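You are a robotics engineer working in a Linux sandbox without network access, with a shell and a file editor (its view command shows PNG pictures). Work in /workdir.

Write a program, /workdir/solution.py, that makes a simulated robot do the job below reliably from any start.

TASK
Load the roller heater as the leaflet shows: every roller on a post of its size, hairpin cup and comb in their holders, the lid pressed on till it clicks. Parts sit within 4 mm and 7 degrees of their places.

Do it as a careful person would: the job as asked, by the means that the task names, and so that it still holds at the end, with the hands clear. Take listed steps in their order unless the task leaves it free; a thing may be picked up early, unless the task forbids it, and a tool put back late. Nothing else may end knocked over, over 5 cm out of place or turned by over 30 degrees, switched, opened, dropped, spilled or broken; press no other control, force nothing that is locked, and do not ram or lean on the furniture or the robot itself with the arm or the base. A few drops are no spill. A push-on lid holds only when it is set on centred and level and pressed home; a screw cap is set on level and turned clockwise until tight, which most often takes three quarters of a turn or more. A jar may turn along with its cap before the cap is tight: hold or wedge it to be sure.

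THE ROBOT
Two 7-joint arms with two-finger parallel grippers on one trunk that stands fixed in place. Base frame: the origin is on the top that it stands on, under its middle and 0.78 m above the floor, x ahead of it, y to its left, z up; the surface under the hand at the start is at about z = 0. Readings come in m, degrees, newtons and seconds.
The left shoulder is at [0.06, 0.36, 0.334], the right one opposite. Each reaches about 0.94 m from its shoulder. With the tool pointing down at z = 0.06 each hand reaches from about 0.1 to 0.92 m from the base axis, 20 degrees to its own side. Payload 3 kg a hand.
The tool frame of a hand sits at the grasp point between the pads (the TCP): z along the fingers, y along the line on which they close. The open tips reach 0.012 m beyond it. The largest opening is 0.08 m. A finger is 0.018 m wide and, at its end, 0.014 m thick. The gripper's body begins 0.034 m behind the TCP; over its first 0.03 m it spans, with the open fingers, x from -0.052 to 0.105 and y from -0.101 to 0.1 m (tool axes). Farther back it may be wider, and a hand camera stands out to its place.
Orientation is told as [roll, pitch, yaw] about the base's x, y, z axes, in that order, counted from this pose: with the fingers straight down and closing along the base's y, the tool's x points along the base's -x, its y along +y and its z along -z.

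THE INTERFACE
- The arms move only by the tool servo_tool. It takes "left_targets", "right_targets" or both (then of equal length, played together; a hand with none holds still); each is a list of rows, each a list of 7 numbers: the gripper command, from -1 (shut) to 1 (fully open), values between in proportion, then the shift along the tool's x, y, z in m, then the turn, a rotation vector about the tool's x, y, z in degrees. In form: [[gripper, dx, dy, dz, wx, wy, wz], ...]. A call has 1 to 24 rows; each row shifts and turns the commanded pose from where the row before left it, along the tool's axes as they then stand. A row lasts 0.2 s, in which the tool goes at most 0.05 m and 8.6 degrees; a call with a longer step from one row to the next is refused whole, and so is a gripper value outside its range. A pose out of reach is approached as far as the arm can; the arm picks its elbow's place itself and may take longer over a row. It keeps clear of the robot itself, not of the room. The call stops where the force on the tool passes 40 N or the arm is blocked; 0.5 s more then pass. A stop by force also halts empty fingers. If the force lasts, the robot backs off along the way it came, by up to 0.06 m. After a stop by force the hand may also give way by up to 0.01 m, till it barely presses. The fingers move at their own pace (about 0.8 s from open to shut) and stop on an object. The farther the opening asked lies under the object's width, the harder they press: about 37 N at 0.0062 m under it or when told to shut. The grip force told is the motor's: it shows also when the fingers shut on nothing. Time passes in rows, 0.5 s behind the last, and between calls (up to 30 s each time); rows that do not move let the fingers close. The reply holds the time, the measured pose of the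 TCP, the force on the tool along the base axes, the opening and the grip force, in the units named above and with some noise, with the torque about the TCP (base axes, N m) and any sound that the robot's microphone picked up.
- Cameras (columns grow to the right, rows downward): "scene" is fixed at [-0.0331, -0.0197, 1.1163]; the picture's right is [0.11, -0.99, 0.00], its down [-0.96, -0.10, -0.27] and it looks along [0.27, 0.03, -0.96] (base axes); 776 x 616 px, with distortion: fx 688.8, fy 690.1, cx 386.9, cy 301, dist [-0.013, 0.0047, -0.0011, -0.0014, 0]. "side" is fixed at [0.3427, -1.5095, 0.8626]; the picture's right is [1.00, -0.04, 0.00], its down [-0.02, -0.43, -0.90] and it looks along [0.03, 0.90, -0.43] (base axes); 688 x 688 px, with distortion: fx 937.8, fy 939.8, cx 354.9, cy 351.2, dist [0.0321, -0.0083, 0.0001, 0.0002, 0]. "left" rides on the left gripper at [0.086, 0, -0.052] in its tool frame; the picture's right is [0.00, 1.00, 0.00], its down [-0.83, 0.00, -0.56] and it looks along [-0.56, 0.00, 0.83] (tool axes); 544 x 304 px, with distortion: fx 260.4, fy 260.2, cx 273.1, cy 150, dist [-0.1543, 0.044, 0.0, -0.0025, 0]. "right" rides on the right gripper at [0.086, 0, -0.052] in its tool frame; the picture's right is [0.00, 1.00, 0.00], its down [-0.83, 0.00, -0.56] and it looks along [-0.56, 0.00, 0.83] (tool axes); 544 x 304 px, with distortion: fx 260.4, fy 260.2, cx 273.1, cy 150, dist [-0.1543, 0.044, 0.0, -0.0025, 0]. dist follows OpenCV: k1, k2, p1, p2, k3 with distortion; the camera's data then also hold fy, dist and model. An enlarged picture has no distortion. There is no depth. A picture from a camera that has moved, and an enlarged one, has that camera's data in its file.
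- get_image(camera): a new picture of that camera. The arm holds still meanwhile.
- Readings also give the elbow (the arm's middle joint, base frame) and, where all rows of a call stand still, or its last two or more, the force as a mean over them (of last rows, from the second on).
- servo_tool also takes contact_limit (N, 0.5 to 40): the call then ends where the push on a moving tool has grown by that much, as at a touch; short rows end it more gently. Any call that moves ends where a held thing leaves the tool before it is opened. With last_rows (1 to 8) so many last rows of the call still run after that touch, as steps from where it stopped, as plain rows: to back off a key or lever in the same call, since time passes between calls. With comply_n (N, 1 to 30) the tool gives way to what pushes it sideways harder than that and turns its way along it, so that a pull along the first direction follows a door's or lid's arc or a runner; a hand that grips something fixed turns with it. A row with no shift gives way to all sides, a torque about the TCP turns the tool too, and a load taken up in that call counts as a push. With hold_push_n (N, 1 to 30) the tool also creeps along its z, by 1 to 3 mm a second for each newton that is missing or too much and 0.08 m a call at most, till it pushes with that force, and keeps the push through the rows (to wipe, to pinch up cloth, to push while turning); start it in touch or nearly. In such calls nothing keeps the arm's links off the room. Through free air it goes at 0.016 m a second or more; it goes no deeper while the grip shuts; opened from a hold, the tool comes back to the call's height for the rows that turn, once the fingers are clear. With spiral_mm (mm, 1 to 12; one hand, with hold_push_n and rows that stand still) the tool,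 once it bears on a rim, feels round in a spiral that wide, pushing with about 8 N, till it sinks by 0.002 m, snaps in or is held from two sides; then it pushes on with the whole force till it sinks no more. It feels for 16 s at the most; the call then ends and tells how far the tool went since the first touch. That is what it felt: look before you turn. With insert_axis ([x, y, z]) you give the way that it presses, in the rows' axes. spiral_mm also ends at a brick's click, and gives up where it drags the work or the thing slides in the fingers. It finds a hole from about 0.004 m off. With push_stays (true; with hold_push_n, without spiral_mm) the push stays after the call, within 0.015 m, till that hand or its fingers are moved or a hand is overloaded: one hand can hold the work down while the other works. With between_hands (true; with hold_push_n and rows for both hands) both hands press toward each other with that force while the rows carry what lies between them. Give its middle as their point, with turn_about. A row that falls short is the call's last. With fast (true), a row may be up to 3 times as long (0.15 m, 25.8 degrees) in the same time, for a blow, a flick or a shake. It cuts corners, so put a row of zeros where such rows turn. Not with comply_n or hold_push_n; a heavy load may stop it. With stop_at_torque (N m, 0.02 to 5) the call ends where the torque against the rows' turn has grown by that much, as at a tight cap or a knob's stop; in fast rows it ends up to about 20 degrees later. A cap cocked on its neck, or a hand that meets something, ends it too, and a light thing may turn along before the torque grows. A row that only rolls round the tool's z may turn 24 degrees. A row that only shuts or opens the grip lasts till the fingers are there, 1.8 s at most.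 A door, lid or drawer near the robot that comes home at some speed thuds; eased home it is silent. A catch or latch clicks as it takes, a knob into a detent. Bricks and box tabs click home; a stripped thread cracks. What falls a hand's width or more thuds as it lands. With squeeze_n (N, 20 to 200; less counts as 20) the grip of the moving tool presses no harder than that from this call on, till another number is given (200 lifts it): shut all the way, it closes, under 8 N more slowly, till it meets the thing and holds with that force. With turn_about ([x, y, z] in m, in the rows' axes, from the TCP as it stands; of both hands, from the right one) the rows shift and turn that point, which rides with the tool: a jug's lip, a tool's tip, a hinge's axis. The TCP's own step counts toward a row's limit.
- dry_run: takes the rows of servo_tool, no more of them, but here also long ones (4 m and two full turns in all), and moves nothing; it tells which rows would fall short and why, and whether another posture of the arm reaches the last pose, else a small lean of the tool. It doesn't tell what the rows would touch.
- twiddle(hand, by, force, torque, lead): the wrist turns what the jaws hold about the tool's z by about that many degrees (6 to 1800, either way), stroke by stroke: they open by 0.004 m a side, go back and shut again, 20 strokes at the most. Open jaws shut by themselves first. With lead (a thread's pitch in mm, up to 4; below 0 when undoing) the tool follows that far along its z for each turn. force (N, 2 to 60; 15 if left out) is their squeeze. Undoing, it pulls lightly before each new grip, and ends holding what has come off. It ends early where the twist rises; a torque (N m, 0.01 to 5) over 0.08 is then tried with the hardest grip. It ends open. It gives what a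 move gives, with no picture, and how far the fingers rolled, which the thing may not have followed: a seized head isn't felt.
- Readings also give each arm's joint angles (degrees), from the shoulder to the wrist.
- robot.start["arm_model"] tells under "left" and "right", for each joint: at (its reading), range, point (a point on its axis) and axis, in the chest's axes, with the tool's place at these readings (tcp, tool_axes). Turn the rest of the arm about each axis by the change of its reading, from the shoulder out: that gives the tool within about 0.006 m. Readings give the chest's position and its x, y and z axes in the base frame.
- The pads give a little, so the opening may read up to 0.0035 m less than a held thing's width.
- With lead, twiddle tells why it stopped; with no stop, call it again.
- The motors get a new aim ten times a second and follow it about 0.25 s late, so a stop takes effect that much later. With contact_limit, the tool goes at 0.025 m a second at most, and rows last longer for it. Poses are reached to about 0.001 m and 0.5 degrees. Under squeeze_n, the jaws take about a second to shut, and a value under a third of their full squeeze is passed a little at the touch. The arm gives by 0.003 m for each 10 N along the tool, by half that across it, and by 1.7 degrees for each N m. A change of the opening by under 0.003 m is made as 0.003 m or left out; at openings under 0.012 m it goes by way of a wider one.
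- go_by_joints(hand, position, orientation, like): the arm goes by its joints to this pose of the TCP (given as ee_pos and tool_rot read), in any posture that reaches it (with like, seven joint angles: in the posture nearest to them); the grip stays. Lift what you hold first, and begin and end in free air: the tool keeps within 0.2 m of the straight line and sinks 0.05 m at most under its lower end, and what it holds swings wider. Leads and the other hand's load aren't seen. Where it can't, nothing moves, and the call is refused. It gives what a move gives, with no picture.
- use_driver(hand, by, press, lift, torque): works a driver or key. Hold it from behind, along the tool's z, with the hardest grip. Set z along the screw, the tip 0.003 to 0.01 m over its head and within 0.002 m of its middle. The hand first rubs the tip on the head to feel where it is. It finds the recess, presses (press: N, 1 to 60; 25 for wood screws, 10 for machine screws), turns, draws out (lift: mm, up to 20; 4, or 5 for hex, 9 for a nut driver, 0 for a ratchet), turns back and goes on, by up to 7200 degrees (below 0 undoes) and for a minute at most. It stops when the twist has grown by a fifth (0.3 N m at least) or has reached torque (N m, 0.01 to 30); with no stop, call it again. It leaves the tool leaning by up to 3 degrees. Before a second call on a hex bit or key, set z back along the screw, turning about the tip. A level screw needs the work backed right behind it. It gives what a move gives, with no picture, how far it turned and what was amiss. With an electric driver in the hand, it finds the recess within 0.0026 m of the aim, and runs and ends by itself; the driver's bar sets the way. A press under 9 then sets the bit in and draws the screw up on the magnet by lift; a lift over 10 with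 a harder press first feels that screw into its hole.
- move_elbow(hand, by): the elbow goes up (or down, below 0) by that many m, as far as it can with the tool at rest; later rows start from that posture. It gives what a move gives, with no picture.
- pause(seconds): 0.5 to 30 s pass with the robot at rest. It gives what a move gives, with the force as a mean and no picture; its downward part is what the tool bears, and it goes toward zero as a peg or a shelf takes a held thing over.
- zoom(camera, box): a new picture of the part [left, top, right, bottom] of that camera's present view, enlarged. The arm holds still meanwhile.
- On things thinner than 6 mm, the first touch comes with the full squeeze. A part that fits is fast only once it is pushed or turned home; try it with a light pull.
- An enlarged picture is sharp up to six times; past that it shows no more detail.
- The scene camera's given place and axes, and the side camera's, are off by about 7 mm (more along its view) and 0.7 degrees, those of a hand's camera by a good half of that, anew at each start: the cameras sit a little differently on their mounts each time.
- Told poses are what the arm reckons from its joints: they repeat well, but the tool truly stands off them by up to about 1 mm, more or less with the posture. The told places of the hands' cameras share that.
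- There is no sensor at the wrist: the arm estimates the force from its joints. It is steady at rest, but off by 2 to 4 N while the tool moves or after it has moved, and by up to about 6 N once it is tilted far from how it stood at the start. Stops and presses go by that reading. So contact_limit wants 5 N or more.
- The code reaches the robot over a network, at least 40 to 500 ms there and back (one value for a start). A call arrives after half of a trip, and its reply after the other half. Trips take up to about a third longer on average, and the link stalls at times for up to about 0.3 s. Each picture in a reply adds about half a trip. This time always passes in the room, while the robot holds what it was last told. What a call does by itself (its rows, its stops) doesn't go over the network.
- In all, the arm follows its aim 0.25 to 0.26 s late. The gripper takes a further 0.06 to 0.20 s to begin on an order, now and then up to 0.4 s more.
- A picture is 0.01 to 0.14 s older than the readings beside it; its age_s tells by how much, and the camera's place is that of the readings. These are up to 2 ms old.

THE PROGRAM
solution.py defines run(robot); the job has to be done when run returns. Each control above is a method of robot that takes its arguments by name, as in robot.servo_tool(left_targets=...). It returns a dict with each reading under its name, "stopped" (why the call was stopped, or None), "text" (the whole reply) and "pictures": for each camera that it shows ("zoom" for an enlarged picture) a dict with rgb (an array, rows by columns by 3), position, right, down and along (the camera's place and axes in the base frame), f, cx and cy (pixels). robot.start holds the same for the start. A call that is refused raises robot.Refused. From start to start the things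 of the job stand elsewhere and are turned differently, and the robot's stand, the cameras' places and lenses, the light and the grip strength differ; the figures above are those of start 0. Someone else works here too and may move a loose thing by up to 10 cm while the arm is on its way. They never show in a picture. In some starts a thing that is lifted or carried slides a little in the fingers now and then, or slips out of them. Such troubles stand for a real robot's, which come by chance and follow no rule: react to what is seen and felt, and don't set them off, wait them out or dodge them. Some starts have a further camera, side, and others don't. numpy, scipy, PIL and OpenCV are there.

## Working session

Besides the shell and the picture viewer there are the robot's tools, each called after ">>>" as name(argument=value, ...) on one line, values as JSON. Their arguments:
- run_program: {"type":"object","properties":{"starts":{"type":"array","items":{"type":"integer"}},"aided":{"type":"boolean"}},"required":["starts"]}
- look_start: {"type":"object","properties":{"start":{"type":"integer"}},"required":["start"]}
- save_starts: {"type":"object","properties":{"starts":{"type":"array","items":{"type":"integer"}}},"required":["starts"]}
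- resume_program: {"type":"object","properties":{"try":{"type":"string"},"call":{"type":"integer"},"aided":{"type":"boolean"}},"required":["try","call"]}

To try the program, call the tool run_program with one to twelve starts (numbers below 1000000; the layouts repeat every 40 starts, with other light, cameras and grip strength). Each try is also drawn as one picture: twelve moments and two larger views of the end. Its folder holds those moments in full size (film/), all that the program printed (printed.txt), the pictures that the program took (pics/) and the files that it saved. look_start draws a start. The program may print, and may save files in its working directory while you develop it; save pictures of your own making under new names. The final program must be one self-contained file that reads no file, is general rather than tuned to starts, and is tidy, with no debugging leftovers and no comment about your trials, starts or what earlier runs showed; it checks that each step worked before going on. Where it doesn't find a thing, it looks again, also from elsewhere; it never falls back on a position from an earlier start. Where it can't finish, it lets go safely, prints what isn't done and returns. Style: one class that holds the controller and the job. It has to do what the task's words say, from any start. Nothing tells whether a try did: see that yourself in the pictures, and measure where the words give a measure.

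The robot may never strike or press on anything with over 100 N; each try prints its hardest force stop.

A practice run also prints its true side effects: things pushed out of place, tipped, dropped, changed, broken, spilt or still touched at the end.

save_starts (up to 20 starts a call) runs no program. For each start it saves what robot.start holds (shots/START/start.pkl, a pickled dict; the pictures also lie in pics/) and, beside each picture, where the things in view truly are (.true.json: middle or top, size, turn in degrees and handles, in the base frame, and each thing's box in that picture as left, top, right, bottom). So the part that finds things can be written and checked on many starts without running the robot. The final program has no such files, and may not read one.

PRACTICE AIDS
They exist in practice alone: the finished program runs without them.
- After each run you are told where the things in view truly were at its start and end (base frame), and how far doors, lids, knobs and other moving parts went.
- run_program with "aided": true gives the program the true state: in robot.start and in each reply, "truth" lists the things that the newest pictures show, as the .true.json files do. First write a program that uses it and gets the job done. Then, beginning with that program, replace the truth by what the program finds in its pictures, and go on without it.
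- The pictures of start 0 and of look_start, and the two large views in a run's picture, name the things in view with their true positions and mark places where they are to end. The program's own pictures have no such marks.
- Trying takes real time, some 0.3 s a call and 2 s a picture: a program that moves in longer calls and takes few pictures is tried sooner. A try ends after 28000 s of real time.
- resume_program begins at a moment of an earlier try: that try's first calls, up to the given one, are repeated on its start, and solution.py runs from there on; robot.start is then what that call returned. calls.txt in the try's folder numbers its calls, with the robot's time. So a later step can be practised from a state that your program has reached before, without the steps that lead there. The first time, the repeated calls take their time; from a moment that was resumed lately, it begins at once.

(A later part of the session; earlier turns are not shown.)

```bash
cd /workdir && cat src/b_vision.py src/d_plan.py
```

```text
# ---------------------------------------------------------------- what things look like

# Each colour has a mix of red, green and blue in which it stands out, a range of hues and a least saturation.
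COLOURS = {
    "pink": ((0.5, -1, 0.5), (25, 50), 0.33),
    "purple": ((0.3, -1, 0.7), (54, 92), 0.33),
    "teal": ((-1, 0.6, 0.4), (160, 192), 0.45),
    "rose": ((0.75, -1, 0.25), (0, 36), 0.2),
    "trim": ((0.5, -0.9, 0.15), (0, 36), 0.2),
    "red": ((1, -0.7, -0.3), (-25, 25), 0.3),
    "brown": ((2, -2.35, 0.25), (-46, -5), 0.22),
    "green": ((-1, 0.6, 0.4), (130, 230), 0.05),
    "white": ((0.15, 0.15, 0.15), (-90, 270), 0.0),
}
MOUNT_SPREAD = np.repeat([[0.004, 0.008], [0.008, 0.013]], 3, axis=1)
# How far a thing may differ from where it is expected, along and about the three axes (m and radians).
LEVEL = np.array([0.02, 0.02, 1e-4, 1e-4, 1e-4, 0.1])
ON_GROUND = np.array([0.01, 0.01, 0.001, 1e-4, 1e-4, 0.1])
ROLLED = np.array([0.01, 0.01, 0.003, 0.05, 0.05, 0.2])
ROCKING = np.array([0.01, 0.01, 0.005, 0.015, 0.04, 0.1])
LEANING = np.array([0.01, 0.01, 0.005, 0.15, 0.15, 0.2])
IN_SLOT = np.array([3e-4, 0.005, 3e-4, 0.003, 1e-4, 0.003])
ASKEW = np.array([0.004, 0.005, 0.003, 0.04, 0.01, 0.04])
IN_FINGERS = np.array([0.004, 5e-4, 0.004, 0.005, 0.1, 0.005])
# Heights and tilts of a fallen comb: flat on the ground, aslant on its stand, and on top of that.
COMB_RESTS = ((0.0025, 0), (0.009, 18), (0.009, -18), (0.015, 0))
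FOUND, SEEN = 0.6, 0.4
STILL_SEATED = {"cup": 0.36, "comb": 0.36}
HEATER, PAD = SimpleNamespace(kind="heater"), SimpleNamespace(kind="mat")
# Distance, spin and lean of the views of the heater that fit a hand camera's mount.
SIDES = ((0.32, 0, 0), (0.24, 70, -15), (0.3, 180, 15), (0.22, -70, 15), (0.26, 180, -20))
SOLID, BAND, FACE = (0, 0, 0), (0.35, 2, 2), (2, 2, 0.25)


def prism(colour, at, half, corner, low, high, limits=SOLID, hole=False, footless=False):
    """An upright piece with rounded corners.

    Its side, bottom and top show the colour when they face the eye by more than their limits."""
    half = np.broadcast_to(half, 2)
    count = 4 * int(np.clip(corner / 0.002, 1, 6))
    angles = (np.arange(count) + 0.5) * 2 * np.pi / count
    normals = np.column_stack([np.cos(angles), np.sin(angles)])
    rim = np.sign(normals) * (half - corner) + corner * normals
    for normal in np.array([[1, 0], [0, 1], [-1, 0], [0, -1]]):
        length = np.abs(normal[::-1]) @ half - corner
        steps = np.linspace(-length, length, int(np.ceil(np.sqrt(length / 0.0005))) + 2)[1:-1]
        rim = np.vstack([rim, normal * half + steps[:, None] * normal[::-1]])
        normals = np.vstack([normals, np.tile(normal, (len(steps), 1))])
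    rim, normals = (np.pad(flat, ((0, 0), (0, 1))) for flat in (rim + at[:2], -normals if hole else normals))
    return SimpleNamespace(colour=colour, middle=np.array([*at[:2], high]), rim=rim, normals=normals, low=low, high=high,
                           limits=limits, footless=footless, tall=high - low > 0.03)


def roller_look(colour, disc, barrel):
    return [prism(colour, (0, 0), disc, disc, 0.0313, 0.0313, FACE),
            prism(colour, (0, 0), barrel, barrel, -0.025, 0.0255, BAND)]


LOOKS = {
    "large": roller_look("pink", 0.0137, 0.0188),
    "medium": roller_look("purple", 0.0109, 0.0148),
    "small": roller_look("teal", 0.0083, 0.0112),
    "cup": [prism("rose", (0, 0), 0.0224, 0.0224, -0.021, 0.0228)],
    "comb": [prism("brown", (0, 0), (0.0023, 0.0597), 0.001, -0.005, 0.019, (0.1, 0, 0), footless=True)],
    "fallen comb": [prism("brown", (0, 0), (0.0195, 0.0597), 0.001, -0.002, 0.002)],
    "lid": [prism("rose", (0, 0), (0.007, 0.0305), 0.005, 0.038, 0.057),
            prism("rose", (0, 0), (0.0825, 0.131), 0.008, -0.0415, 0.0355)],
    "heater": [prism("red", (-0.086, -0.107), 0.0059, 0.0059, 0.0344, 0.0344, FACE),
               prism("white", (0, 0), BASE[:2], 0.015, 0.008, 0.0315),
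               prism("trim", SEATS["comb"][0], (0.0063, 0.064), 0.001, 0.0345, SLOT_TOP),
               prism("trim", SEATS["cup"][0], 0.0273, 0.0273, 0.0415, RING_TOP),
               prism("trim", SEATS["cup"][0], 0.0242, 0.0242, 0.0415, 0.0517, hole=True)],
    "mat": [prism("green", (0, 0), MAT - 0.004, 0.001, 0, 0, FACE)],
}


def contour(kind, frames, eye):
    """Where the colours of a thing end as seen from the eye: points, outward directions, which of them show, pieces."""
    if fallen(kind, frames):
        kind, frames = "fallen comb", frames @ spun(90, Y)
    eye = apply(back(frames[..., :3, :3]), eye - frames[..., :3, 3])[..., None, :]
    edges = []
    for index, piece in enumerate(LOOKS[kind]):
        for height, cap, limit in ((piece.low, -Z, piece.limits[1]), (piece.high, Z, piece.limits[2]))[piece.footless:]:
            points = piece.rim + height * Z
            sight = unit(eye - points)
            side = dot(sight, piece.normals) > piece.limits[0]
            edges.append((points, np.cross(Z, piece.normals), np.where(side[..., None], cap, piece.normals),
                          side != (sight @ cap > limit), index))
        if piece.tall:
            ray, inward = (piece.rim - eye) * [1, 1, 0], piece.middle - eye
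            bearing = np.cross(inward, ray)[..., 2] / (dot(inward, ray) + 1e-12)
            ends = np.repeat(np.stack([bearing.argmin(-1), bearing.argmax(-1)], -1), 5, -1)
            points = piece.rim[ends] + np.tile(np.linspace(piece.low, piece.high, 7)[1:-1], 2)[:, None] * Z
            beside = (dot(ray, piece.normals) < 0).any(-1, keepdims=True) & (np.abs(unit(eye - points)[..., 2]) < 0.92)
            edges.append((points, Z, piece.rim[ends] - piece.middle * [1, 1, 0], beside, index))
    points, tangents, outward = (np.concatenate([np.broadcast_to(edge[k], edge[3].shape + (3,)) for edge in edges], -2)
                                 for k in range(3))
    across = unit(np.cross(tangents, eye - points))
    across *= np.sign(dot(across, outward))[..., None]
    return (place_points(frames, points), across @ back(frames[..., :3, :3]), np.concatenate([e[3] for e in edges], -1),
            np.concatenate([np.full(edge[3].shape[-1], edge[4]) for edge in edges]))


def strength(rgb, kind, pieces):
    """How strongly colours show those of a thing's pieces. The comb's is cut off, so that lighter wood drops out."""
    mixed = dot(rgb, np.array([COLOURS[piece.colour][0] for piece in LOOKS[kind]])[pieces])
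    return np.maximum(mixed - np.maximum(rgb.mean(-1) - 75, 0) / 2, 0) if kind == "comb" else mixed


def has_colour(rgb, colour, share=1.0):
    _, (first, last), least = COLOURS[colour]
    red, green, blue = np.moveaxis(np.log(rgb + 6), -1, 0)
    hue = np.degrees(np.arctan2(blue - green, red - green))
    return ((hue - first) % 360 <= last - first) & (np.hypot(red - green, blue - green) >= share * least)


def tint(rgb, colour):
    return rgb @ COLOURS[colour][0] / (rgb.mean(-1) + 15)


def pixels(view, points):
    """Where points lie in a picture."""
    local = (points - view.frame[:3, 3]) @ view.frame[:3, :3]
    x, y = (local[..., k] / np.maximum(local[..., 2], 1e-3) for k in (0, 1))
    k1, k2, p1, p2, k3 = view.dist
    r2 = np.minimum(x * x + y * y, 3)
    gain = 1 + r2 * (k1 + r2 * (k2 + r2 * k3))
    x, y = np.clip(x, -3, 3), np.clip(y, -3, 3)
    bent = [x * gain + 2 * p1 * x * y + p2 * (r2 + 2 * x * x), y * gain + p1 * (r2 + 2 * y * y) + 2 * p2 * x * y]
    return np.stack(bent, -1) * view.focus + view.centre


def colours_at(view, points):
    """The picture's colours at points, and whether these lie inside it."""
    spots = pixels(view, points).astype(np.float32)
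    rgb = cv2.remap(view.rgb, spots.reshape(len(spots), -1, 2), None, cv2.INTER_LINEAR, borderMode=cv2.BORDER_REPLICATE)
    inside = ((spots > 1) & (spots < np.array(view.rgb.shape[1::-1]) - 2)).all(-1)
    return rgb.reshape(points.shape) / view.white, inside


def hidden(eye, points, balls):
    """Which points lie behind one of the spheres."""
    rays, centres = points - eye, balls[:, :3] - eye
    depth = unit(rays) @ centres.T
    return ((dot(centres, centres) - depth ** 2 < balls[:, 3] ** 2) & (depth > balls[:, 3] + 0.01)
            & (depth < norm(rays, axis=1)[:, None])).any(1)


def edge_marks(view, kind, frames, offset):
    """For each contour point of a thing at these frames: how well the picture bears it out, and the colour within."""
    points, across, shown, pieces = contour(kind, frames, view.frame[:3, 3])
    offset = np.maximum(offset, 1.2 * norm(points - view.frame[:3, 3], axis=-1, keepdims=True) / view.focus[0])
    (inner, inside), (outer, _) = (colours_at(view, points + sign * offset * across) for sign in (-1, 1))
    contrast = (strength(inner, kind, pieces) - strength(outer, kind, pieces)) / ((inner + outer).mean(-1) / 2 + 15)
    return SimpleNamespace(points=points, shown=shown, inside=inside, pieces=pieces, inner=inner,
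                           marks=np.clip(contrast / 0.08 - 0.5, 0, 1))


def edge_matches(view, kind, frame, reach, balls):
    """Contour points of a thing, each with the plane through the eye in which the picture shows that edge."""
    eye, step = view.frame[:3, 3], 0.00035
    points, across, shown, pieces = contour(kind, frame, eye)
    offsets = step * np.arange(-int(reach / step) - 6, int(reach / step) + 7)
    rgb, inside = colours_at(view, points[:, None] + offsets[:, None] * across[:, None])
    blur = max(2.0, 0.7 * norm(frame[:3, 3] - eye) / view.focus[0] / step)
    drop = -2.5 * blur * gaussian_filter1d(strength(rgb, kind, pieces[:, None]), blur, order=1, mode="nearest")
    contrast = drop / (gaussian_filter1d(rgb.mean(-1), 2 * blur, mode="nearest") + 15)
    peaks = (drop > np.roll(drop, 1, 1)) & (drop >= np.roll(drop, -1, 1)) & (np.abs(offsets) <= reach) & inside
    merit = peaks * (contrast > 0.06) * np.minimum(contrast, 0.3) * (1 - 0.6 * np.abs(offsets) / reach)
    good = np.flatnonzero(shown & (merit.max(1) > 0) & ~hidden(eye, points, balls))
    k = merit[good].argmax(1)
    before, at, after = (drop[good, k + i] for i in (-1, 0, 1))
    found = offsets[k] + step * (after - before) / (2 * (2 * at - before - after))
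    ray = unit(points[good] + found[:, None] * across[good] - eye)
    return points[good], unit(across[good] - ray * dot(ray, across[good])[:, None]), pieces[good]


def rests(kind, leaning):
    """The ways in which a thing may stand, lie or lean: frames over a ground spot, and the height of its colour there."""
    first = LOOKS[kind][0].middle
    if kind == "heater":
        return [([spun(angle) @ pose(first * [-1, -1, 0]) for angle in range(0, 360, 3)], first[2])]
    radius, _, height = HALF[kind]
    if leaning and kind == "comb":
        return [([spun(angle) @ pose(0.008 * Z) @ spun(90, Y) for angle in range(0, 180, 4)], 0.008)]
    if leaning:
        middles = [(tilt, height * np.cos(tilt) + radius * np.sin(tilt)) for tilt in np.radians([25, 45, 65])]
        return [([spun(angle) @ pose(middle * Z, turn(Y, tilt)) for angle in range(0, 360, 15)], middle)
                for tilt, middle in middles]
    ways = [([spun(angle) @ pose(height * Z) for angle in (range(0, 180, 3) if kind in FLAT else [0])], height + first[2])]
    if kind in ROUND:
        ways.append(([spun(angle) @ pose(radius * Z) @ spun(90, Y) for angle in range(0, 180, 10)], 2 * radius))
    return ways


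def likely_frames(view, kind, ground, count, leaning=False):
    """The frames over a grid of ground spots at which a picture most likely shows a thing of this kind."""
    piece, found = LOOKS["fallen comb" if leaning and kind == "comb" else kind][0], []
    window = int(np.clip(np.ptp(piece.rim[:, 0]) / 0.003, 1, 15)) | 1
    for frames, height in rests(kind, leaning):
        rgb, inside = colours_at(view, ground + height * Z)
        mask = (has_colour(rgb, piece.colour) & inside).astype(float)
        near, far = uniform_filter(mask, window), uniform_filter(mask, 3 * window + 4)
        seeds = ground[near > 0.35][np.argsort((far - near)[near > 0.35])[:min(1500, 24000 // len(frames))]]
        if not len(seeds):
            continue
        scores = []
        for frame in frames:
            placed = np.tile(frame, (len(seeds), 1, 1))
            placed[:, :3, 3] += seeds
            edge = edge_marks(view, kind, placed, 0.005 if kind in ("lid", "heater") else 0.0025)
            scores.append((edge.marks * edge.shown * edge.inside).sum(1) / np.maximum(edge.shown.sum(1), 1))
        best, turns = np.max(scores, 0), np.argmax(scores, 0)
        for _ in range(count):
            i = best.argmax()
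            if best[i] > 0.25:
                found.append(moved(frames[turns[i]], seeds[i]))
                best[norm(seeds - seeds[i], axis=1) < 0.012] = 0
    return found


def nudge(change):
    return pose(change[:3], Rotation.from_rotvec(change[3:]).as_matrix())


    # ------------------------------------------------------------ planning grasps and placings

    def best_way(self, hands, tools, costs, opening, solids, heights, least_gap):
        """The best way to bring a hand straight down to one of the tool poses, or None.

        The costs are given per pose, or per pose and hand. Ways like those that have failed are put last."""
        tools, best, bar = np.array(tools), None, np.inf
        room = np.min([self.hand_gap(moved(tools, lift * Z), opening, solids) for lift in (0, 0.01, 0.025, 0.05)], 0)
        costs = costs.reshape(len(tools), -1) + np.outer(tightness(room), np.ones(len(hands)))
        ranks = np.where(room[:, None] > least_gap, costs, np.inf)
        for failure in self.failures:
            unlike = ((((tools - failure.goal)[:, :3]) / [0.8, 0.8, 0.8, 0.05]) ** 2).sum((1, 2))
            ranks += np.outer(4 * np.exp(-unlike), [hand == failure.hand for hand in hands])
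        order = [divmod(k, len(hands)) for k in np.argsort(ranks, None, "stable") if ranks.flat[k] < np.inf]
        for i, h in order[:500]:
            for lower, height in enumerate(heights):
                above, rank = moved(tools[i], height * Z), ranks[i, h] + 0.5 * lower
                mates = [self.joints(OTHER[hands[h]]), *PARKS] if self.load[hands[h]] else PARKS
                plan = self.approach(hands[h], tools[i], above, solids, mates, bar - rank)
                if plan:
                    best, bar = plan, plan.cost + rank - 0.2
                    best.index, best.gap, best.cost = i, room[i], plan.cost + costs[i, h]
                    break
        return best

    def pick(self, thing, grasps, without=()):
        """The best way to take the thing with one of the grasps, or None."""
        if not grasps:
            return None
        frames, costs = (np.array(column) for column in zip(*grasps))
        tools, opening = thing.frame @ frames, span(thing.kind, frames[0]) + 0.016
        tips = place_points(tools, [(0.009 * x, (opening / 2 + 0.014) * y, 0.012) for x, y in product((-1, 1), repeat=2)])
        lowest = -0.004 if fallen(thing.kind, thing.frame) else 0.002
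        fit = ((tips[..., 2] - self.height_at(tips)).min(1) > lowest) & (np.abs(tools[:, 2, 1]) < 0.25)
        frames, solids = frames[fit], self.solids([thing, *without])
        plan = self.best_way(HANDS, tools[fit], costs[fit], opening, solids, (0.11, 0.075, 0.05), 0.002) if fit.any() else None
        if plan:
            plan.thing, plan.grasp, plan.opening, plan.clear_of = thing, frames[plan.index], opening, None
        return plan

    def seat_frame(self, kind, index):
        return self.heater @ pose(np.add(SEATS[kind][index], HALF[kind][2] * Z))

    def free_seats(self, kind):
        taken = {thing.seat for thing in self.things if thing.kind == kind}
        return [index for index in range(len(SEATS[kind])) if index not in taken]

    def seat_choices(self, kind, grip):
        """Free seats, turns and heights of release for a held thing, with the tool's poses and their costs."""
        spins = (0, 180) if kind in FLAT else range(0, 360, 15)
        lean = np.degrees(np.arccos(np.clip(-grip[2, 2], -1, 1)))
        choices = list(product(self.free_seats(kind), spins, RELEASE.get(kind, (0, 0.012)))) if lean < 52 else []
        tools = [moved(self.seat_frame(kind, seat), lift * Z) @ spun(spin) @ inv(grip) for seat, spin, lift in choices]
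        return choices, np.array(tools), np.array([0.5 * seat + 250 * lift + lean / 12 for seat, _, lift in choices])

    def seating(self, hand):
        """The best way to bring what the hand holds to a free seat, or None."""
        thing, grip = self.load[hand].thing, self.load[hand].grip
        choices, tools, costs = self.seat_choices(thing.kind, grip)
        height = CARRY_HEIGHT - MAT_TOP - SEATS[thing.kind][0][2]
        opening = self.load[hand].breadth + 0.006
        plan = choices and self.best_way([hand], tools, costs, opening, self.solids(), (height,), 0.001)
        if plan:
            plan.seat, plan.spin, plan.lift = choices[plan.index]
        return plan

    def rated_grasps(self, thing):
        """Grasps with each hand's cost of what follows: going to the seat, passing the thing on, or setting it down."""
        kind, solids, extras, rated = thing.kind, self.solids([thing]), {}, []
        if kind == "cup" and abs(thing.frame[2, 2]) < 0.7:
            return [(grasp, cost + (PASSING_COST if can_stand(kind, grasp) else PASSING_COST + DETOUR_COST))
                    for grasp, cost in grasps_on(kind, thing.frame)]
        for grasp, cost in grasps_on(kind, thing.frame):
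            grip = settled(kind, inv(grasp))
            key = tuple(np.round(grip[:3, 2:], 3).ravel())
            if key not in extras:
                _, tools, costs = self.seat_choices(kind, grip)
                room = self.hand_gap(tools, span(kind, grasp) + 0.006, solids) if len(tools) else costs
                indirect = min([*(PASSING_COST + extra for _, extra in takeovers(kind, inv(grip))),
                                np.inf if kind == "comb" else DETOUR_COST])
                costs = np.where(room > 0.003, costs + tightness(room), np.inf)
                order = [i for i in np.argsort(costs) if costs[i] < indirect]
                extras[key] = np.array([next((costs[i] for i in order if kind not in FLAT or len(postures(arm, tools[i]))),
                                             indirect) for arm in self.arms.values()])
            if extras[key].min() < np.inf:
                rated.append((grasp, cost + extras[key]))
        return rated

    def choose(self, things):
        """A way to take one of the things, or else to take away something that is in the way."""
        choices = [(thing, self.rated_grasps(thing)) for thing in things]
        choices += [(thing, lengthwise_grasps(thing.kind, thing.frame)) for thing in things]
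        best = None
        for thing, grasps in choices:
            plan = self.pick(thing, grasps)
            if plan and plan.cost < EASY:
                return plan
            best = plan if plan and (not best or plan.cost < best.cost) else best
        for (thing, grasps), other in product(choices, self.things):
            near = apart(thing.frame, other.frame)[0] < 0.1 + HALF[other.kind][0]
            if near and other.seat is None and other is not thing and other.kind != "comb":
                extra = PASSING_COST if other.kind == "lid" else DETOUR_COST
                wanted = self.pick(thing, grasps, [other])
                if wanted and (not best or wanted.cost + extra < best.cost):
                    plan = self.pick(other, grasps_on(other.kind, other.frame))
                    if plan:
                        best, plan.clear_of, plan.cost = plan, wanted, wanted.cost + extra
        if not best:
            raise Setback(f"no way to take the {things[0].kind} part")
        return best

    def meeting(self, giver):
        """The best postures of both arms for passing the load to the other hand, or None."""
        taker, solids = OTHER[giver], self.solids()
        grasp = inv(self.load[giver].grip)
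        tops = sorted(takeovers(self.load[giver].thing.kind, grasp), key=lambda top: top[1])[:8]
        choices, best = [], None
        for top, extra in tops * (240 // max(len(tops), 1)):
            # The two tools form a V, which is headed, tilted and placed at random.
            up = -unit(grasp[:3, 2] + top[:3, 2] - 0.05 * grasp[:3, 0])
            side = unit(np.cross(up, grasp[:3, 2] - top[:3, 2]))
            vee = pose(np.zeros(3), np.column_stack([np.cross(side, up), side, up]))
            x, y, z, heading, tilt, roll = self.random.uniform([-0.07, -0.15, 0.18, 0, -30, -15],
                                                               [0.02, 0.15, 0.26, 360, 30, 15])
            # Hands that face each other need more room under them.
            z += 0.2 * (grasp[:3, 2] @ top[:3, 2] < -0.85)
            frame = pose([self.mat[0, 3] + x, y, z]) @ spun(heading) @ spun(tilt, Y) @ spun(roll, X) @ inv(vee)
            if self.hand_gap(frame @ np.array([grasp, top]), 0.05, solids).min() > 0.02:
                strains = [effort(self.arms[hand], postures(self.arms[hand], frame @ tool)).min(initial=99)
                           for hand, tool in ((giver, grasp), (taker, top))]
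                choices.append((sum(strains) + extra, extra, frame, top))
        for bound, extra, frame, top in sorted(choices, key=lambda choice: choice[0])[:100]:
            if bound > (best.cost - 0.3 if best else 99):
                break
            offer = self.approach(giver, frame @ grasp, frame @ grasp @ pose(-0.07 * Z), solids, [PARK])
            take = offer and self.approach(taker, frame @ top, frame @ top @ pose(-0.07 * Z), solids, [offer.low])
            if take and (not best or offer.cost + take.cost + extra < best.cost):
                ways_out = [self.clearance(a.hand, np.linspace(a.q, PARK, 30), solids, None, 0.05, [b.low]).min()
                            for a, b in ((offer, take), (take, offer))]
                if min(ways_out) > 0.01:
                    best = SimpleNamespace(offer=offer, take=take, top=top, cost=offer.cost + take.cost + extra)
        return best

    def resting(self, hand, lying):
        """The best way to stand or lay the load on a free part of the mat, or None."""
        load, solids = self.load[hand], self.solids()
        kind, old = load.thing.kind, load.thing.frame
        up = -unit(load.grip[2, :3] * [1, 1, 0])
        rest = np.array([Z, np.cross(up, Z), up]) if lying else turn(Z, np.arctan2(old[1, 0], old[0, 0]))
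        height = HALF[kind][0 if lying else 2]
        spots = np.array([pose(spot, rest) for spot in place_points(self.mat, list(product(
            np.linspace(-0.105, 0.09, 14), np.linspace(-0.39, 0.39, 40), [height])))])
        balls = thing_spheres(kind)
        centres = place_points(spots, balls[:, :3])
        room = gap(centres, balls[:, 3], [solid for solid in solids if solid[0][2, 3] > 0])
        room = np.minimum(room, gap(centres, balls[:, 3], self.feet) - 0.05)
        room[(np.abs(place_points(inv(self.mat), centres)[..., :2]) > MAT).any((1, 2))] = 0
        if load.clear_of:
            wanted = hand_spheres(load.clear_of.opening)
            for tool in (load.clear_of.goal, moved(load.clear_of.goal, 0.04 * Z)):
                room = np.minimum(room, sphere_gap(centres, balls[:, 3], place_points(tool, wanted[:, :3]), wanted[:, 3]))
        costs = 4 * norm(spots[:, :3, 3] - old[:3, 3], axis=1) - 60 * np.minimum(room, 0.02 if kind == "lid" else 0.08)
        best = [i for i in np.argsort(costs) if room[i] > 0.008][:60]
        if not best:
            return None
        spins = [0] if kind == "lid" else range(0, 360, 30)
        frames = np.array([pose(spots[i, :3, 3]) @ spun(spin) @ pose((0, 0, 0), spots[i, :3, :3])
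                           for i in best for spin in spins])
        costs = np.repeat(costs[best], len(spins))
        if lying:
            again = pose(-0.019 * Z) @ from_above(kind, frames[0])
            if kind == "cup":
                again = min((choice for choice in grasps_on(kind, frames[0]) if can_stand(kind, choice[0])),
                            key=lambda choice: choice[1] - choice[0][2, 3])[0]
                costs += [min(effort(arm, postures(arm, tool)).min(initial=9) for arm in self.arms.values())
                          for tool in frames @ again]
            costs += tightness(self.hand_gap(frames @ again, 2 * height + 0.016, solids))
        heights = (0.03,) if kind == "lid" else (0.08, 0.05)
        return self.best_way([hand], frames @ inv(load.grip), costs, min(0.08, load.breadth + 0.012), solids, heights, 0.002)
```

```bash
cd /workdir && cat src/e_sight.py
```

```text
    # ------------------------------------------------------------ pictures and fitting

    def as_view(self, camera, picture):
        balls = [np.column_stack(self.body(hand, self.joints(hand), self.width(hand))[:2]) for hand in HANDS]
        told = pose(picture["position"], Rotation.from_matrix(
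            np.column_stack([picture[axis] for axis in ("right", "down", "along")])).as_matrix())
        return SimpleNamespace(camera=camera, told=told, frame=told @ self.mounts[camera], white=self.whites[camera],
                               rgb=cv2.GaussianBlur(np.asarray(picture["rgb"], np.float32), (0, 0), 0.7),
                               focus=np.array([picture["f"], picture.get("fy", picture["f"])]),
                               centre=np.array([picture["cx"], picture["cy"]]), dist=picture.get("dist", np.zeros(5)),
                               robot=np.vstack(balls))

    def look(self, camera):
        return self.as_view(camera, self.call("get_image", camera=camera)["pictures"][camera])

    def tiles(self):
        """Enlarged pictures from the scene camera that cover the mat and its surroundings."""
        whole, views = self.as_view("scene", self.robot.start["pictures"]["scene"]), []
        for spot in place_points(self.mat, [(-0.04, y, 0.03) for y in (0.39, 0.13, -0.13, -0.39)]):
            middle, half = pixels(whole, spot), 0.25 * whole.focus[0] / norm(spot - whole.frame[:3, 3])
            middle = np.clip(middle, half, np.array(whole.rgb.shape[1::-1]) - half)
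            box = np.r_[middle - half, middle + half].astype(int).tolist()
            views.append(self.as_view("scene", self.call("zoom", camera="scene", box=box)["pictures"]["zoom"]))
        return views

    def peek(self, hands, targets, spins, leans, distance):
        """Takes a hand to where its camera looks at one of the targets; gives that view, or None."""
        choices = list(product(targets, spins, leans))
        tools = [viewpoint(target, distance, spin, lean) for target, spin, lean in choices]
        costs = np.array([abs(lean - leans[0]) / 15 for _, _, lean in choices])
        plan = self.best_way(hands, tools, costs, 0.08, self.solids(), (0,), 0.02)
        if not plan:
            return None
        self.begin(plan)
        return self.look(plan.hand)

    def holder(self, thing):
        return next((hand for hand in HANDS if self.load[hand] and self.load[hand].thing is thing), None)

    def screens(self, view, thing):
        """Spheres over all that may hide the thing in a view."""
        balls = [view.robot]
        for other in self.things:
            hand = self.holder(other)
            if other is not thing:
                balls.append(placed_spheres(other.kind, self.tool(hand) @ self.load[hand].grip if hand else other.frame))
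        return np.vstack(balls)

    def judge(self, thing, frame, views):
        """How well the views bear out the thing at this frame, and how much of it the best of them shows."""
        marks, seen, tinted = [], 0, thing is HEATER
        share = 0.5 if any(thing is known for known in self.things) else 1.0
        for view in views:
            edge = edge_marks(view, thing.kind, frame, 0.0014)
            used = edge.shown & edge.inside & ~hidden(view.frame[:3, 3], edge.points, self.screens(view, thing))
            marks.extend(edge.marks[used])
            seen = max(seen, used.sum() / max(edge.shown.sum(), 1))
            for index, piece in enumerate(LOOKS[thing.kind]):
                coloured = has_colour(edge.inner[used & (edge.pieces == index)], piece.colour, share)
                tinted |= coloured.sum() > max(3, 0.35 * len(coloured))
        return np.mean(marks or 0) * (1 if tinted else 0.3), seen

    def fit(self, thing, frame, views, spread, reach, axes=np.eye(3), cameras=()):
        """Moves the frame until the thing's contour lies on the edges in the views.

        The spread tells how far it may shift along and turn about the axes. The mounts of the given cameras are fitted too."""
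        spread = np.concatenate([spread, *(MOUNT_SPREAD[int(camera == "scene")] for camera in cameras)])
        mounts = [np.r_[self.mounts[camera][:3, 3], rotvec(self.mounts[camera][:3, :3])] for camera in cameras]
        total, screens = np.concatenate([np.zeros(6), *mounts]) / spread, [self.screens(view, thing) for view in views]
        for width in np.geomspace(reach, 0.0015, 5):
            rows, misses, noises = [], [], []
            for view, balls in zip(views, screens):
                view.frame = view.told @ self.mounts[view.camera]
                points, normals, _ = edge_matches(view, thing.kind, frame, width, balls)
                rays, rot = points - view.frame[:3, 3], view.frame[:3, :3]
                blocks = [normals @ axes, np.cross(points - frame[:3, 3], normals) @ axes]
                for camera in cameras:
                    blocks += [-part @ rot * (camera == view.camera) for part in (normals, np.cross(rays, normals))]
                rows.append(np.hstack(blocks) * spread)
                misses.append(dot(normals, rays))
                noises.append(0.0005 + norm(rays, axis=1) / view.focus[0])
            rows, misses, noises = (np.concatenate(part) for part in (rows, misses, noises))
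            change = np.zeros(len(spread))
            for scale in np.geomspace(width, width / 4, 6):
                weights = 1 / (1 + ((misses + rows @ change) / scale) ** 2) ** 2 / noises ** 2
                change = -np.linalg.solve(rows.T * weights @ rows + np.eye(len(spread)), rows.T * weights @ misses + total)
            total += change
            change *= spread
            around = pose(frame[:3, 3], axes)
            frame = around @ nudge(change[:6]) @ inv(around) @ frame
            for i, camera in enumerate(cameras, 1):
                self.mounts[camera] = self.mounts[camera] @ nudge(change[6 * i:6 * i + 6])
            for view in views:
                view.frame = view.told @ self.mounts[view.camera]
        return frame

    def closed_end(self, thing, frame, view):
        """1 where the view shows that a round thing's closed end is its frame's top, -1 where its foot, else 0."""
        eye, end = view.frame[:3, 3], HALF[thing.kind][2]
        side = np.sign((eye - frame[:3, 3]) @ frame[:3, 2])
        steps = np.linspace(-0.3, 0.3, 5) * HALF[thing.kind][0]
        face = place_points(frame, list(product(steps, steps, [side * end])))
        rgb, inside = colours_at(view, face[None])
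        shown = inside[0] & ~hidden(eye, face, self.screens(view, thing))
        if side * unit(eye - face.mean(0)) @ frame[:3, 2] < 0.3 or shown.mean() < 0.8:
            return 0
        # A roller's open end has no colour; the cup's is mottled by the hairpins.
        tints = tint(rgb[0, shown], LOOKS[thing.kind][0].colour)
        if thing.kind == "cup":
            return side * np.sign(np.median(tints) - 2.5 * np.ptp(np.percentile(tints, (5, 95))))
        return side if np.median(tints) > 0.18 else -side if np.percentile(np.abs(tints), 90) < 0.1 else 0

    def spine_side(self, comb, frame, view):
        """1 where the view shows a fallen comb's smooth spine at its frame's top, -1 where its teeth are there, else 0."""
        strips = place_points(frame, [[(0, y, z) for y in np.linspace(-0.05, 0.05, 80)] for z in (0.012, -0.012)])
        rgb, inside = colours_at(view, strips)
        shown = (inside & ~hidden(view.frame[:3, 3], strips.reshape(-1, 3), self.screens(view, comb)).reshape(2, -1)).all(0)
        if shown.mean() < 0.5:
            return 0
        top, foot = np.median(np.abs(np.diff(np.log(rgb[:, shown].mean(-1) + 6))), 1)
        return int(foot > 1.5 * top) - int(top > 1.5 * foot)

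    def rest(self, thing, frame, views, reach):
        """Fits a thing that rests near this frame: its new frame, score, how much of it shows, whether its ends are told."""
        leaning = thing.kind in ROUND and 0.12 < abs(frame[2, 2]) < 0.97
        rolling = thing.kind in ROLLERS or abs(frame[2, 2]) < 0.7
        spread = LEANING if leaning else ROLLED if rolling else ROCKING if thing.kind == "lid" else ON_GROUND
        spread, tell = (LEVEL, self.spine_side) if fallen(thing.kind, frame) else (spread, self.closed_end)
        frame, told = self.fit(thing, frame, views, spread, reach, frame[:3, :3] if thing.kind == "lid" else np.eye(3)), 0
        if abs(frame[2, 2]) < 0.09:
            sink = self.height_at(frame[:3, 3]) + HALF[thing.kind][0] - frame[2, 3]
            if abs(sink) < 0.006:
                frame = self.fit(thing, moved(frame, sink * Z), views, LEVEL, 0.003)
        if leaning or abs(frame[2, 2]) < 0.7:
            told = sum(tell(thing, frame, view) for view in views)
            frame = frame @ spun(180 * (told > 0 if thing.kind == "cup" else told < 0), X)
        elif thing.kind in ROUND and frame[2, 2] > np.cos(np.radians(5)):
            frame = pose(frame[:3, 3])
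        score, seen = self.judge(thing, frame, views)
        return SimpleNamespace(frame=frame, score=score, seen=seen, told=told != 0)

    def place(self, thing, frame, views, reach):
        """The best fit of a thing near this frame. One that lies is also tried aslant, on the mat's edge or on its stand."""
        views = [view for view in views if edge_marks(view, thing.kind, frame, 0).inside.any()]
        if not views:
            return SimpleNamespace(frame=frame, score=0, seen=0, told=False)
        guesses = [frame]
        if fallen(thing.kind, frame):
            flat = along_axis([*frame[:2, 3], self.height_at(frame[:3, 3])], unit(frame[:3, 2] * [1, 1, 0]))
            guesses = [moved(flat, height * Z) @ spun(tilt, Y) for height, tilt in COMB_RESTS]
        elif abs(frame[2, 2]) < 0.12:
            radius, _, end = HALF[thing.kind]
            ends = place_points(frame, [-end * Z, end * Z])
            ends[:, 2] = self.height_at(ends) + radius
            if 0 < np.ptp(ends[:, 2]) < 0.02:
                guesses.append(along_axis(ends.mean(0), unit(ends[1] - ends[0])))
        return max((self.rest(thing, guess, views, reach) for guess in guesses), key=lambda fit: fit.score)

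    # ------------------------------------------------------------ finding things

    def ground(self, kind):
        """A grid of spots on whatever a thing of this kind may rest on."""
        spots = np.stack([*np.mgrid[-0.05:0.65:0.003, -0.75:0.75:0.003], np.zeros((234, 500))], -1)
        spots[..., 2] = MAT_TOP if kind == "heater" else self.height_at(spots)
        return spots

    def missing(self, kind):
        return len(SEATS[kind]) - sum(thing.kind == kind for thing in self.things)

    def find_heater(self, views):
        ground = self.ground("heater")
        fits = [self.place(HEATER, frame, views, 0.006) for view in views for frame in likely_frames(view, "heater", ground, 3)]
        best = max((fit for fit in fits if fit.seen > SEEN), key=lambda fit: fit.score, default=None)
        return best.frame if best and best.score > 0.5 else None

    def search(self, views):
        """Looks in the views for the things that are not known."""
        if self.setbacks:
            # The spine of a fallen comb would pass for a standing one.
            self.match(views, ["comb"], leaning=True)
        self.match(views, SEATS)
        self.match(views, ROUND, leaning=True)

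    def match(self, views, kinds, leaning=False):
        """Takes the best matches for missing things that do not overlap; leaning ones need plainer evidence."""
        found = []
        for kind in filter(self.missing, kinds):
            ground, count = self.ground(kind), self.missing(kind) + 3
            frames = [frame for view in views for frame in likely_frames(view, kind, ground, count, leaning)]
            frames += [self.seat_frame(kind, seat) for seat in self.free_seats(kind) if not leaning]
            for frame in frames:
                thing = SimpleNamespace(kind=kind, frame=frame, seat=None, told=False)
                if not self.overlaps(thing):
                    fit = self.place(thing, frame, views, 0.004)
                    thing.frame, thing.told = fit.frame, fit.told
                    found += [thing] if fit.score > FOUND / 2 else []
        while found:
            scores, seen = np.array([self.judge(thing, thing.frame, views) for thing in found]).T
            sure = (scores > FOUND + 0.1 * leaning) & (seen > SEEN + 0.4 * leaning)
            if not sure.any():
                break
            best = (sure * scores * (3 + seen)).argmax()
            self.settle(found[best], found[best].frame)
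            self.things.append(found[best])
            found = [thing for thing in found if self.missing(thing.kind) and not self.overlaps(thing)]

    def overlaps(self, thing):
        balls = placed_spheres(thing.kind, thing.frame)
        others = [other for other in self.things if not self.holder(other) and (thing.kind == "lid") == (other.kind == "lid")]
        solids = [thing_solids(other.kind, other.frame)[0] for other in others]
        return gap(balls[:, :3], balls[:, 3], solids) < -0.005 or gap(thing.frame[None, :3, 3], 0, self.surroundings()) < 0

    def settle(self, thing, frame):
        """Notes where a thing is and whether that is one of its seats."""
        thing.frame, thing.seat = frame, None
        for index in range(len(SEATS[thing.kind])):
            seat = self.seat_frame(thing.kind, index)
            near = norm(frame[:3, 3] - seat[:3, 3]) < (0.004 if thing.kind == "comb" else 0.006)
            square = thing.kind not in FLAT or abs(frame[:3, 1] @ seat[:3, 1]) > np.cos(np.radians(4))
            if near and square and frame[2, 2] > 0.98 and (thing.kind != "lid" or self.clicked):
                thing.frame, thing.seat = seat, index

    def recheck(self, things, views):
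        """Fits known things anew, and forgets and returns those that the views show to be gone."""
        gone = []
        for thing in things:
            if thing.seat is not None and self.judge(thing, thing.frame, views)[0] > STILL_SEATED.get(thing.kind, 0.2):
                continue
            fit = self.place(thing, thing.frame, views, 0.005)
            if fit.seen > SEEN and fit.score > FOUND - 0.1:
                self.settle(thing, fit.frame)
                thing.told |= fit.told
            elif fit.seen > SEEN + 0.2:
                gone.append(thing)
        self.things = [thing for thing in self.things if not any(thing is other for other in gone)]
        return gone

    def move_heater(self, frame):
        self.heater = frame
        for thing in self.things:
            if thing.seat is not None:
                thing.frame = self.seat_frame(thing.kind, thing.seat)

    def sight_heater(self, views):
        """Follows the heater if it has been moved."""
        fit = self.place(HEATER, self.heater, views, 0.006)
        if fit.seen > SEEN / 2 and fit.score < 0.4:
            frame = self.find_heater(self.tiles())
            if frame is not None and apart(frame, self.heater)[0] > 0.003:
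                self.move_heater(frame)
                raise Setback("the heater has been moved")
        elif fit.score > self.judge(HEATER, self.heater, views)[0] + 0.05:
            self.move_heater(fit.frame)

    def balance(self, views):
        """Sets each camera's white by the bare front of the heater."""
        plain = place_points(self.heater, [[(x, y, BASE[2]) for x in (-0.103, -0.068) for y in np.linspace(-0.12, 0.12, 9)]])
        for camera in self.whites:
            samples = (colours_at(view, plain) for view in views if view.camera == camera)
            white = np.median(np.vstack([np.ones((1, 3)), *(rgb[inside & (rgb.max(-1) < 245)] for rgb, inside in samples)]), 0)
            self.whites[camera] *= (white + 6) / (white + 6).mean()

    def prepare(self):
        """Finds the heater and the mat, and looks at the heater from several sides."""
        self.heater, self.things = None, []
        self.park(PARKS[self.setbacks % 3])
        view = self.look("scene")
        rough = self.find_heater([view])
        if rough is None:
            raise Setback("the heater is not to be seen")
        self.heater = self.fit(HEATER, rough, [view], LEVEL, 0.008, cameras=["scene"])
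        self.mat = self.fit(PAD, self.heater @ pose(0.028 * X), [view], LEVEL, 0.03)
        tiles = self.tiles()
        self.balance(tiles)
        self.search(tiles)
        views = [self.peek([hand], [self.heater[:3, 3] + 0.04 * Z], range(spin - 30, spin + 31, 20), [lean], distance)
                 for hand, (distance, spin, lean) in product(HANDS, SIDES)]
        self.calibrate(tiles, [view for view in views if view])

    def calibrate(self, tiles, views):
        """Fits the heater's place and the mounts of all cameras to the views of it."""
        found = (self.find_heater([view]) for view in views)
        heater = next((frame for frame in found if frame is not None), None)
        if heater is None:
            raise Setback("the hands' cameras do not find the heater")
        shift = heater @ inv(self.heater)
        self.heater, self.mat, self.things = moved(heater, (MAT_TOP - heater[2, 3]) * Z), shift @ self.mat, []
        self.mounts["scene"] = inv(tiles[0].told) @ shift @ tiles[0].frame
        self.balance(views)
        for reach in (0.014, 0.004):
            self.heater = self.fit(HEATER, self.heater, views + tiles, LEVEL, reach, cameras=list(self.mounts))
        self.mat = self.fit(PAD, moved(self.mat, (MAT_TOP - self.mat[2, 3]) * Z), tiles, LEVEL, 0.012)
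        if min(self.judge(HEATER, self.heater, [view for view in views if view.camera == hand])[0] for hand in HANDS) < FOUND:
            raise Setback("the cameras do not agree on the heater")
        self.prepared = True

    def survey(self, views):
        """Checks on everything in the scene camera's views; what these do not show, the hands look for."""
        self.sight_heater(views)
        cover = [thing for thing in self.things if thing.kind == "lid" and apart(thing.frame, self.heater)[0] < 0.12]
        self.recheck(cover or self.things, views)
        if not self.free_seats("lid"):
            return
        self.search(views)
        if all(thing.seat is not None or thing.kind == "lid" for thing in self.things):
            self.written_off = 0
        spots = place_points(self.mat, list(product((-0.2, -0.03, 0.14), (-0.48, -0.3, -0.1, 0.1, 0.3, 0.48), [0.03])))
        around = np.array(list(product((-0.06, 0, 0.06), (-0.06, 0, 0.06), [0])))
        shade = [hidden(views[0].frame[:3, 3], spot + around, views[0].robot).sum() for spot in spots]
        for spot in spots[np.argsort(np.negative(shade), kind="stable")]:
            if sum(map(self.missing, SEATS)) <= self.written_off:
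                break
            view = self.peek(HANDS, [spot], range(0, 360, 30), (15, 0, 30, -15), 0.27)
            known = len(self.things)
            self.search([view] if view else [])
            self.recheck(self.things[known:], views)
        self.written_off = sum(map(self.missing, SEATS))

    def inspect(self, thing, views):
        """Looks along a lying thing until it is plain where its top is."""
        length, views = (thing.frame[:3, 1], views) if thing.kind == "comb" else (thing.frame[:3, 2], [])
        heading = np.degrees(np.arctan2(length[1], length[0]))
        thing.told &= not self.setbacks
        for spins, distance in product([(0, 180, 25, -25, 155, 205), (0, 35, -35), (180, 145, 215)], (0.22, 0.3)):
            if thing.told:
                return
            view = self.peek(HANDS, [thing.frame[:3, 3]], heading + np.array(spins), (-12, 0, -24), distance)
            if view and self.recheck([thing], [*views, view]):
                self.search([view])
                raise Setback(f"the {thing.kind} part is not where it was")
        if not thing.told:
            raise Setback(f"the ends of the {thing.kind} part are not to be seen")

    def check_comb(self, comb, views=()):
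        """Looks at the comb from the side; tells whether it is off its noted place, as with one end on its holder's rim."""
        heading = np.degrees(np.arctan2(comb.frame[1, 0], comb.frame[0, 0]))
        view = self.peek(HANDS, [comb.frame[:3, 3]], heading + np.array([0, 180, 25, -25, 155, 205]), (-12, 0), 0.22)
        if not view:
            return False
        views, spread = [*views, view], ASKEW if comb.seat is None else IN_SLOT
        slides = (0, 0.008, -0.008, 0.016, -0.016, 0.024, -0.024) if comb.seat is None else (0,)
        guesses = [comb.frame @ pose(slide * Y) for slide in slides]
        guesses += [comb.frame @ pose([0, slide * end, 0.007]) @ spun(6.7 * end, X)
                    for end, slide in product((1, -1), (0.002, 0.008))]
        frames = [self.fit(comb, frame, views, spread, 0.005, comb.frame[:3, :3]) for frame in guesses]
        scores = [self.judge(comb, frame, views)[0] for frame in frames]
        off = max(scores) > max(FOUND, scores[0] + 0.1)
        if off or comb.seat is None and max(scores) > FOUND:
            comb.frame, comb.seat = frames[np.argmax(scores)], None
        return off

    def sight(self, thing, views, required=True):
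        """Fits the thing that is to be taken, and its neighbours, to the views from close by."""
        before = thing.frame
        fit = self.place(thing, thing.frame, views, 0.007)
        if thing.kind == "comb" and not fallen("comb", before):
            # The hand sees the comb end-on, which tells little about its place along its length.
            fit.frame = fit.frame @ pose((inv(fit.frame) @ before)[1, 3] * Y)
        score, seen = self.judge(thing, fit.frame, views[-1:])
        if score < FOUND - 0.1 and (required or seen > SEEN) or fit.frame[:3, 2] @ before[:3, 2] < 0:
            thing.frame = fit.frame if score > FOUND else before
            self.recheck([thing], views[-1:])
            raise Setback(f"the {thing.kind} part is not as it was")
        if seen > SEEN / 2:
            thing.frame = fit.frame
        near = [other for other in self.things if other is not thing and other.seat is None
                and apart(other.frame, before)[0] < 0.1]
        if not self.setbacks and self.recheck(near, views[-1:]):
            raise Setback(f"something near the {thing.kind} part has been moved")

    def sight_load(self, hand, views):
        """Follows the load if it has slid in the fingers; after a setback, also checks which way round a roller is held."""
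        load, tool = self.load[hand], self.tool(hand)
        before = tool @ load.grip
        frame = self.fit(load.thing, before, views, IN_FINGERS, 0.008, tool[:3, :3])
        if self.judge(load.thing, frame, views)[0] > max(FOUND - 0.1, self.judge(load.thing, before, views)[0] + 0.05):
            load.grip = settled(load.thing.kind, inv(tool) @ frame)
        if self.setbacks and load.thing.kind in ROLLERS:
            if sum(self.closed_end(load.thing, tool @ load.grip, view) for view in views) < 0:
                load.grip, load.passed = load.grip @ spun(180, X), False
                raise Setback(f"the {load.thing.kind} part is held the other way round")
```

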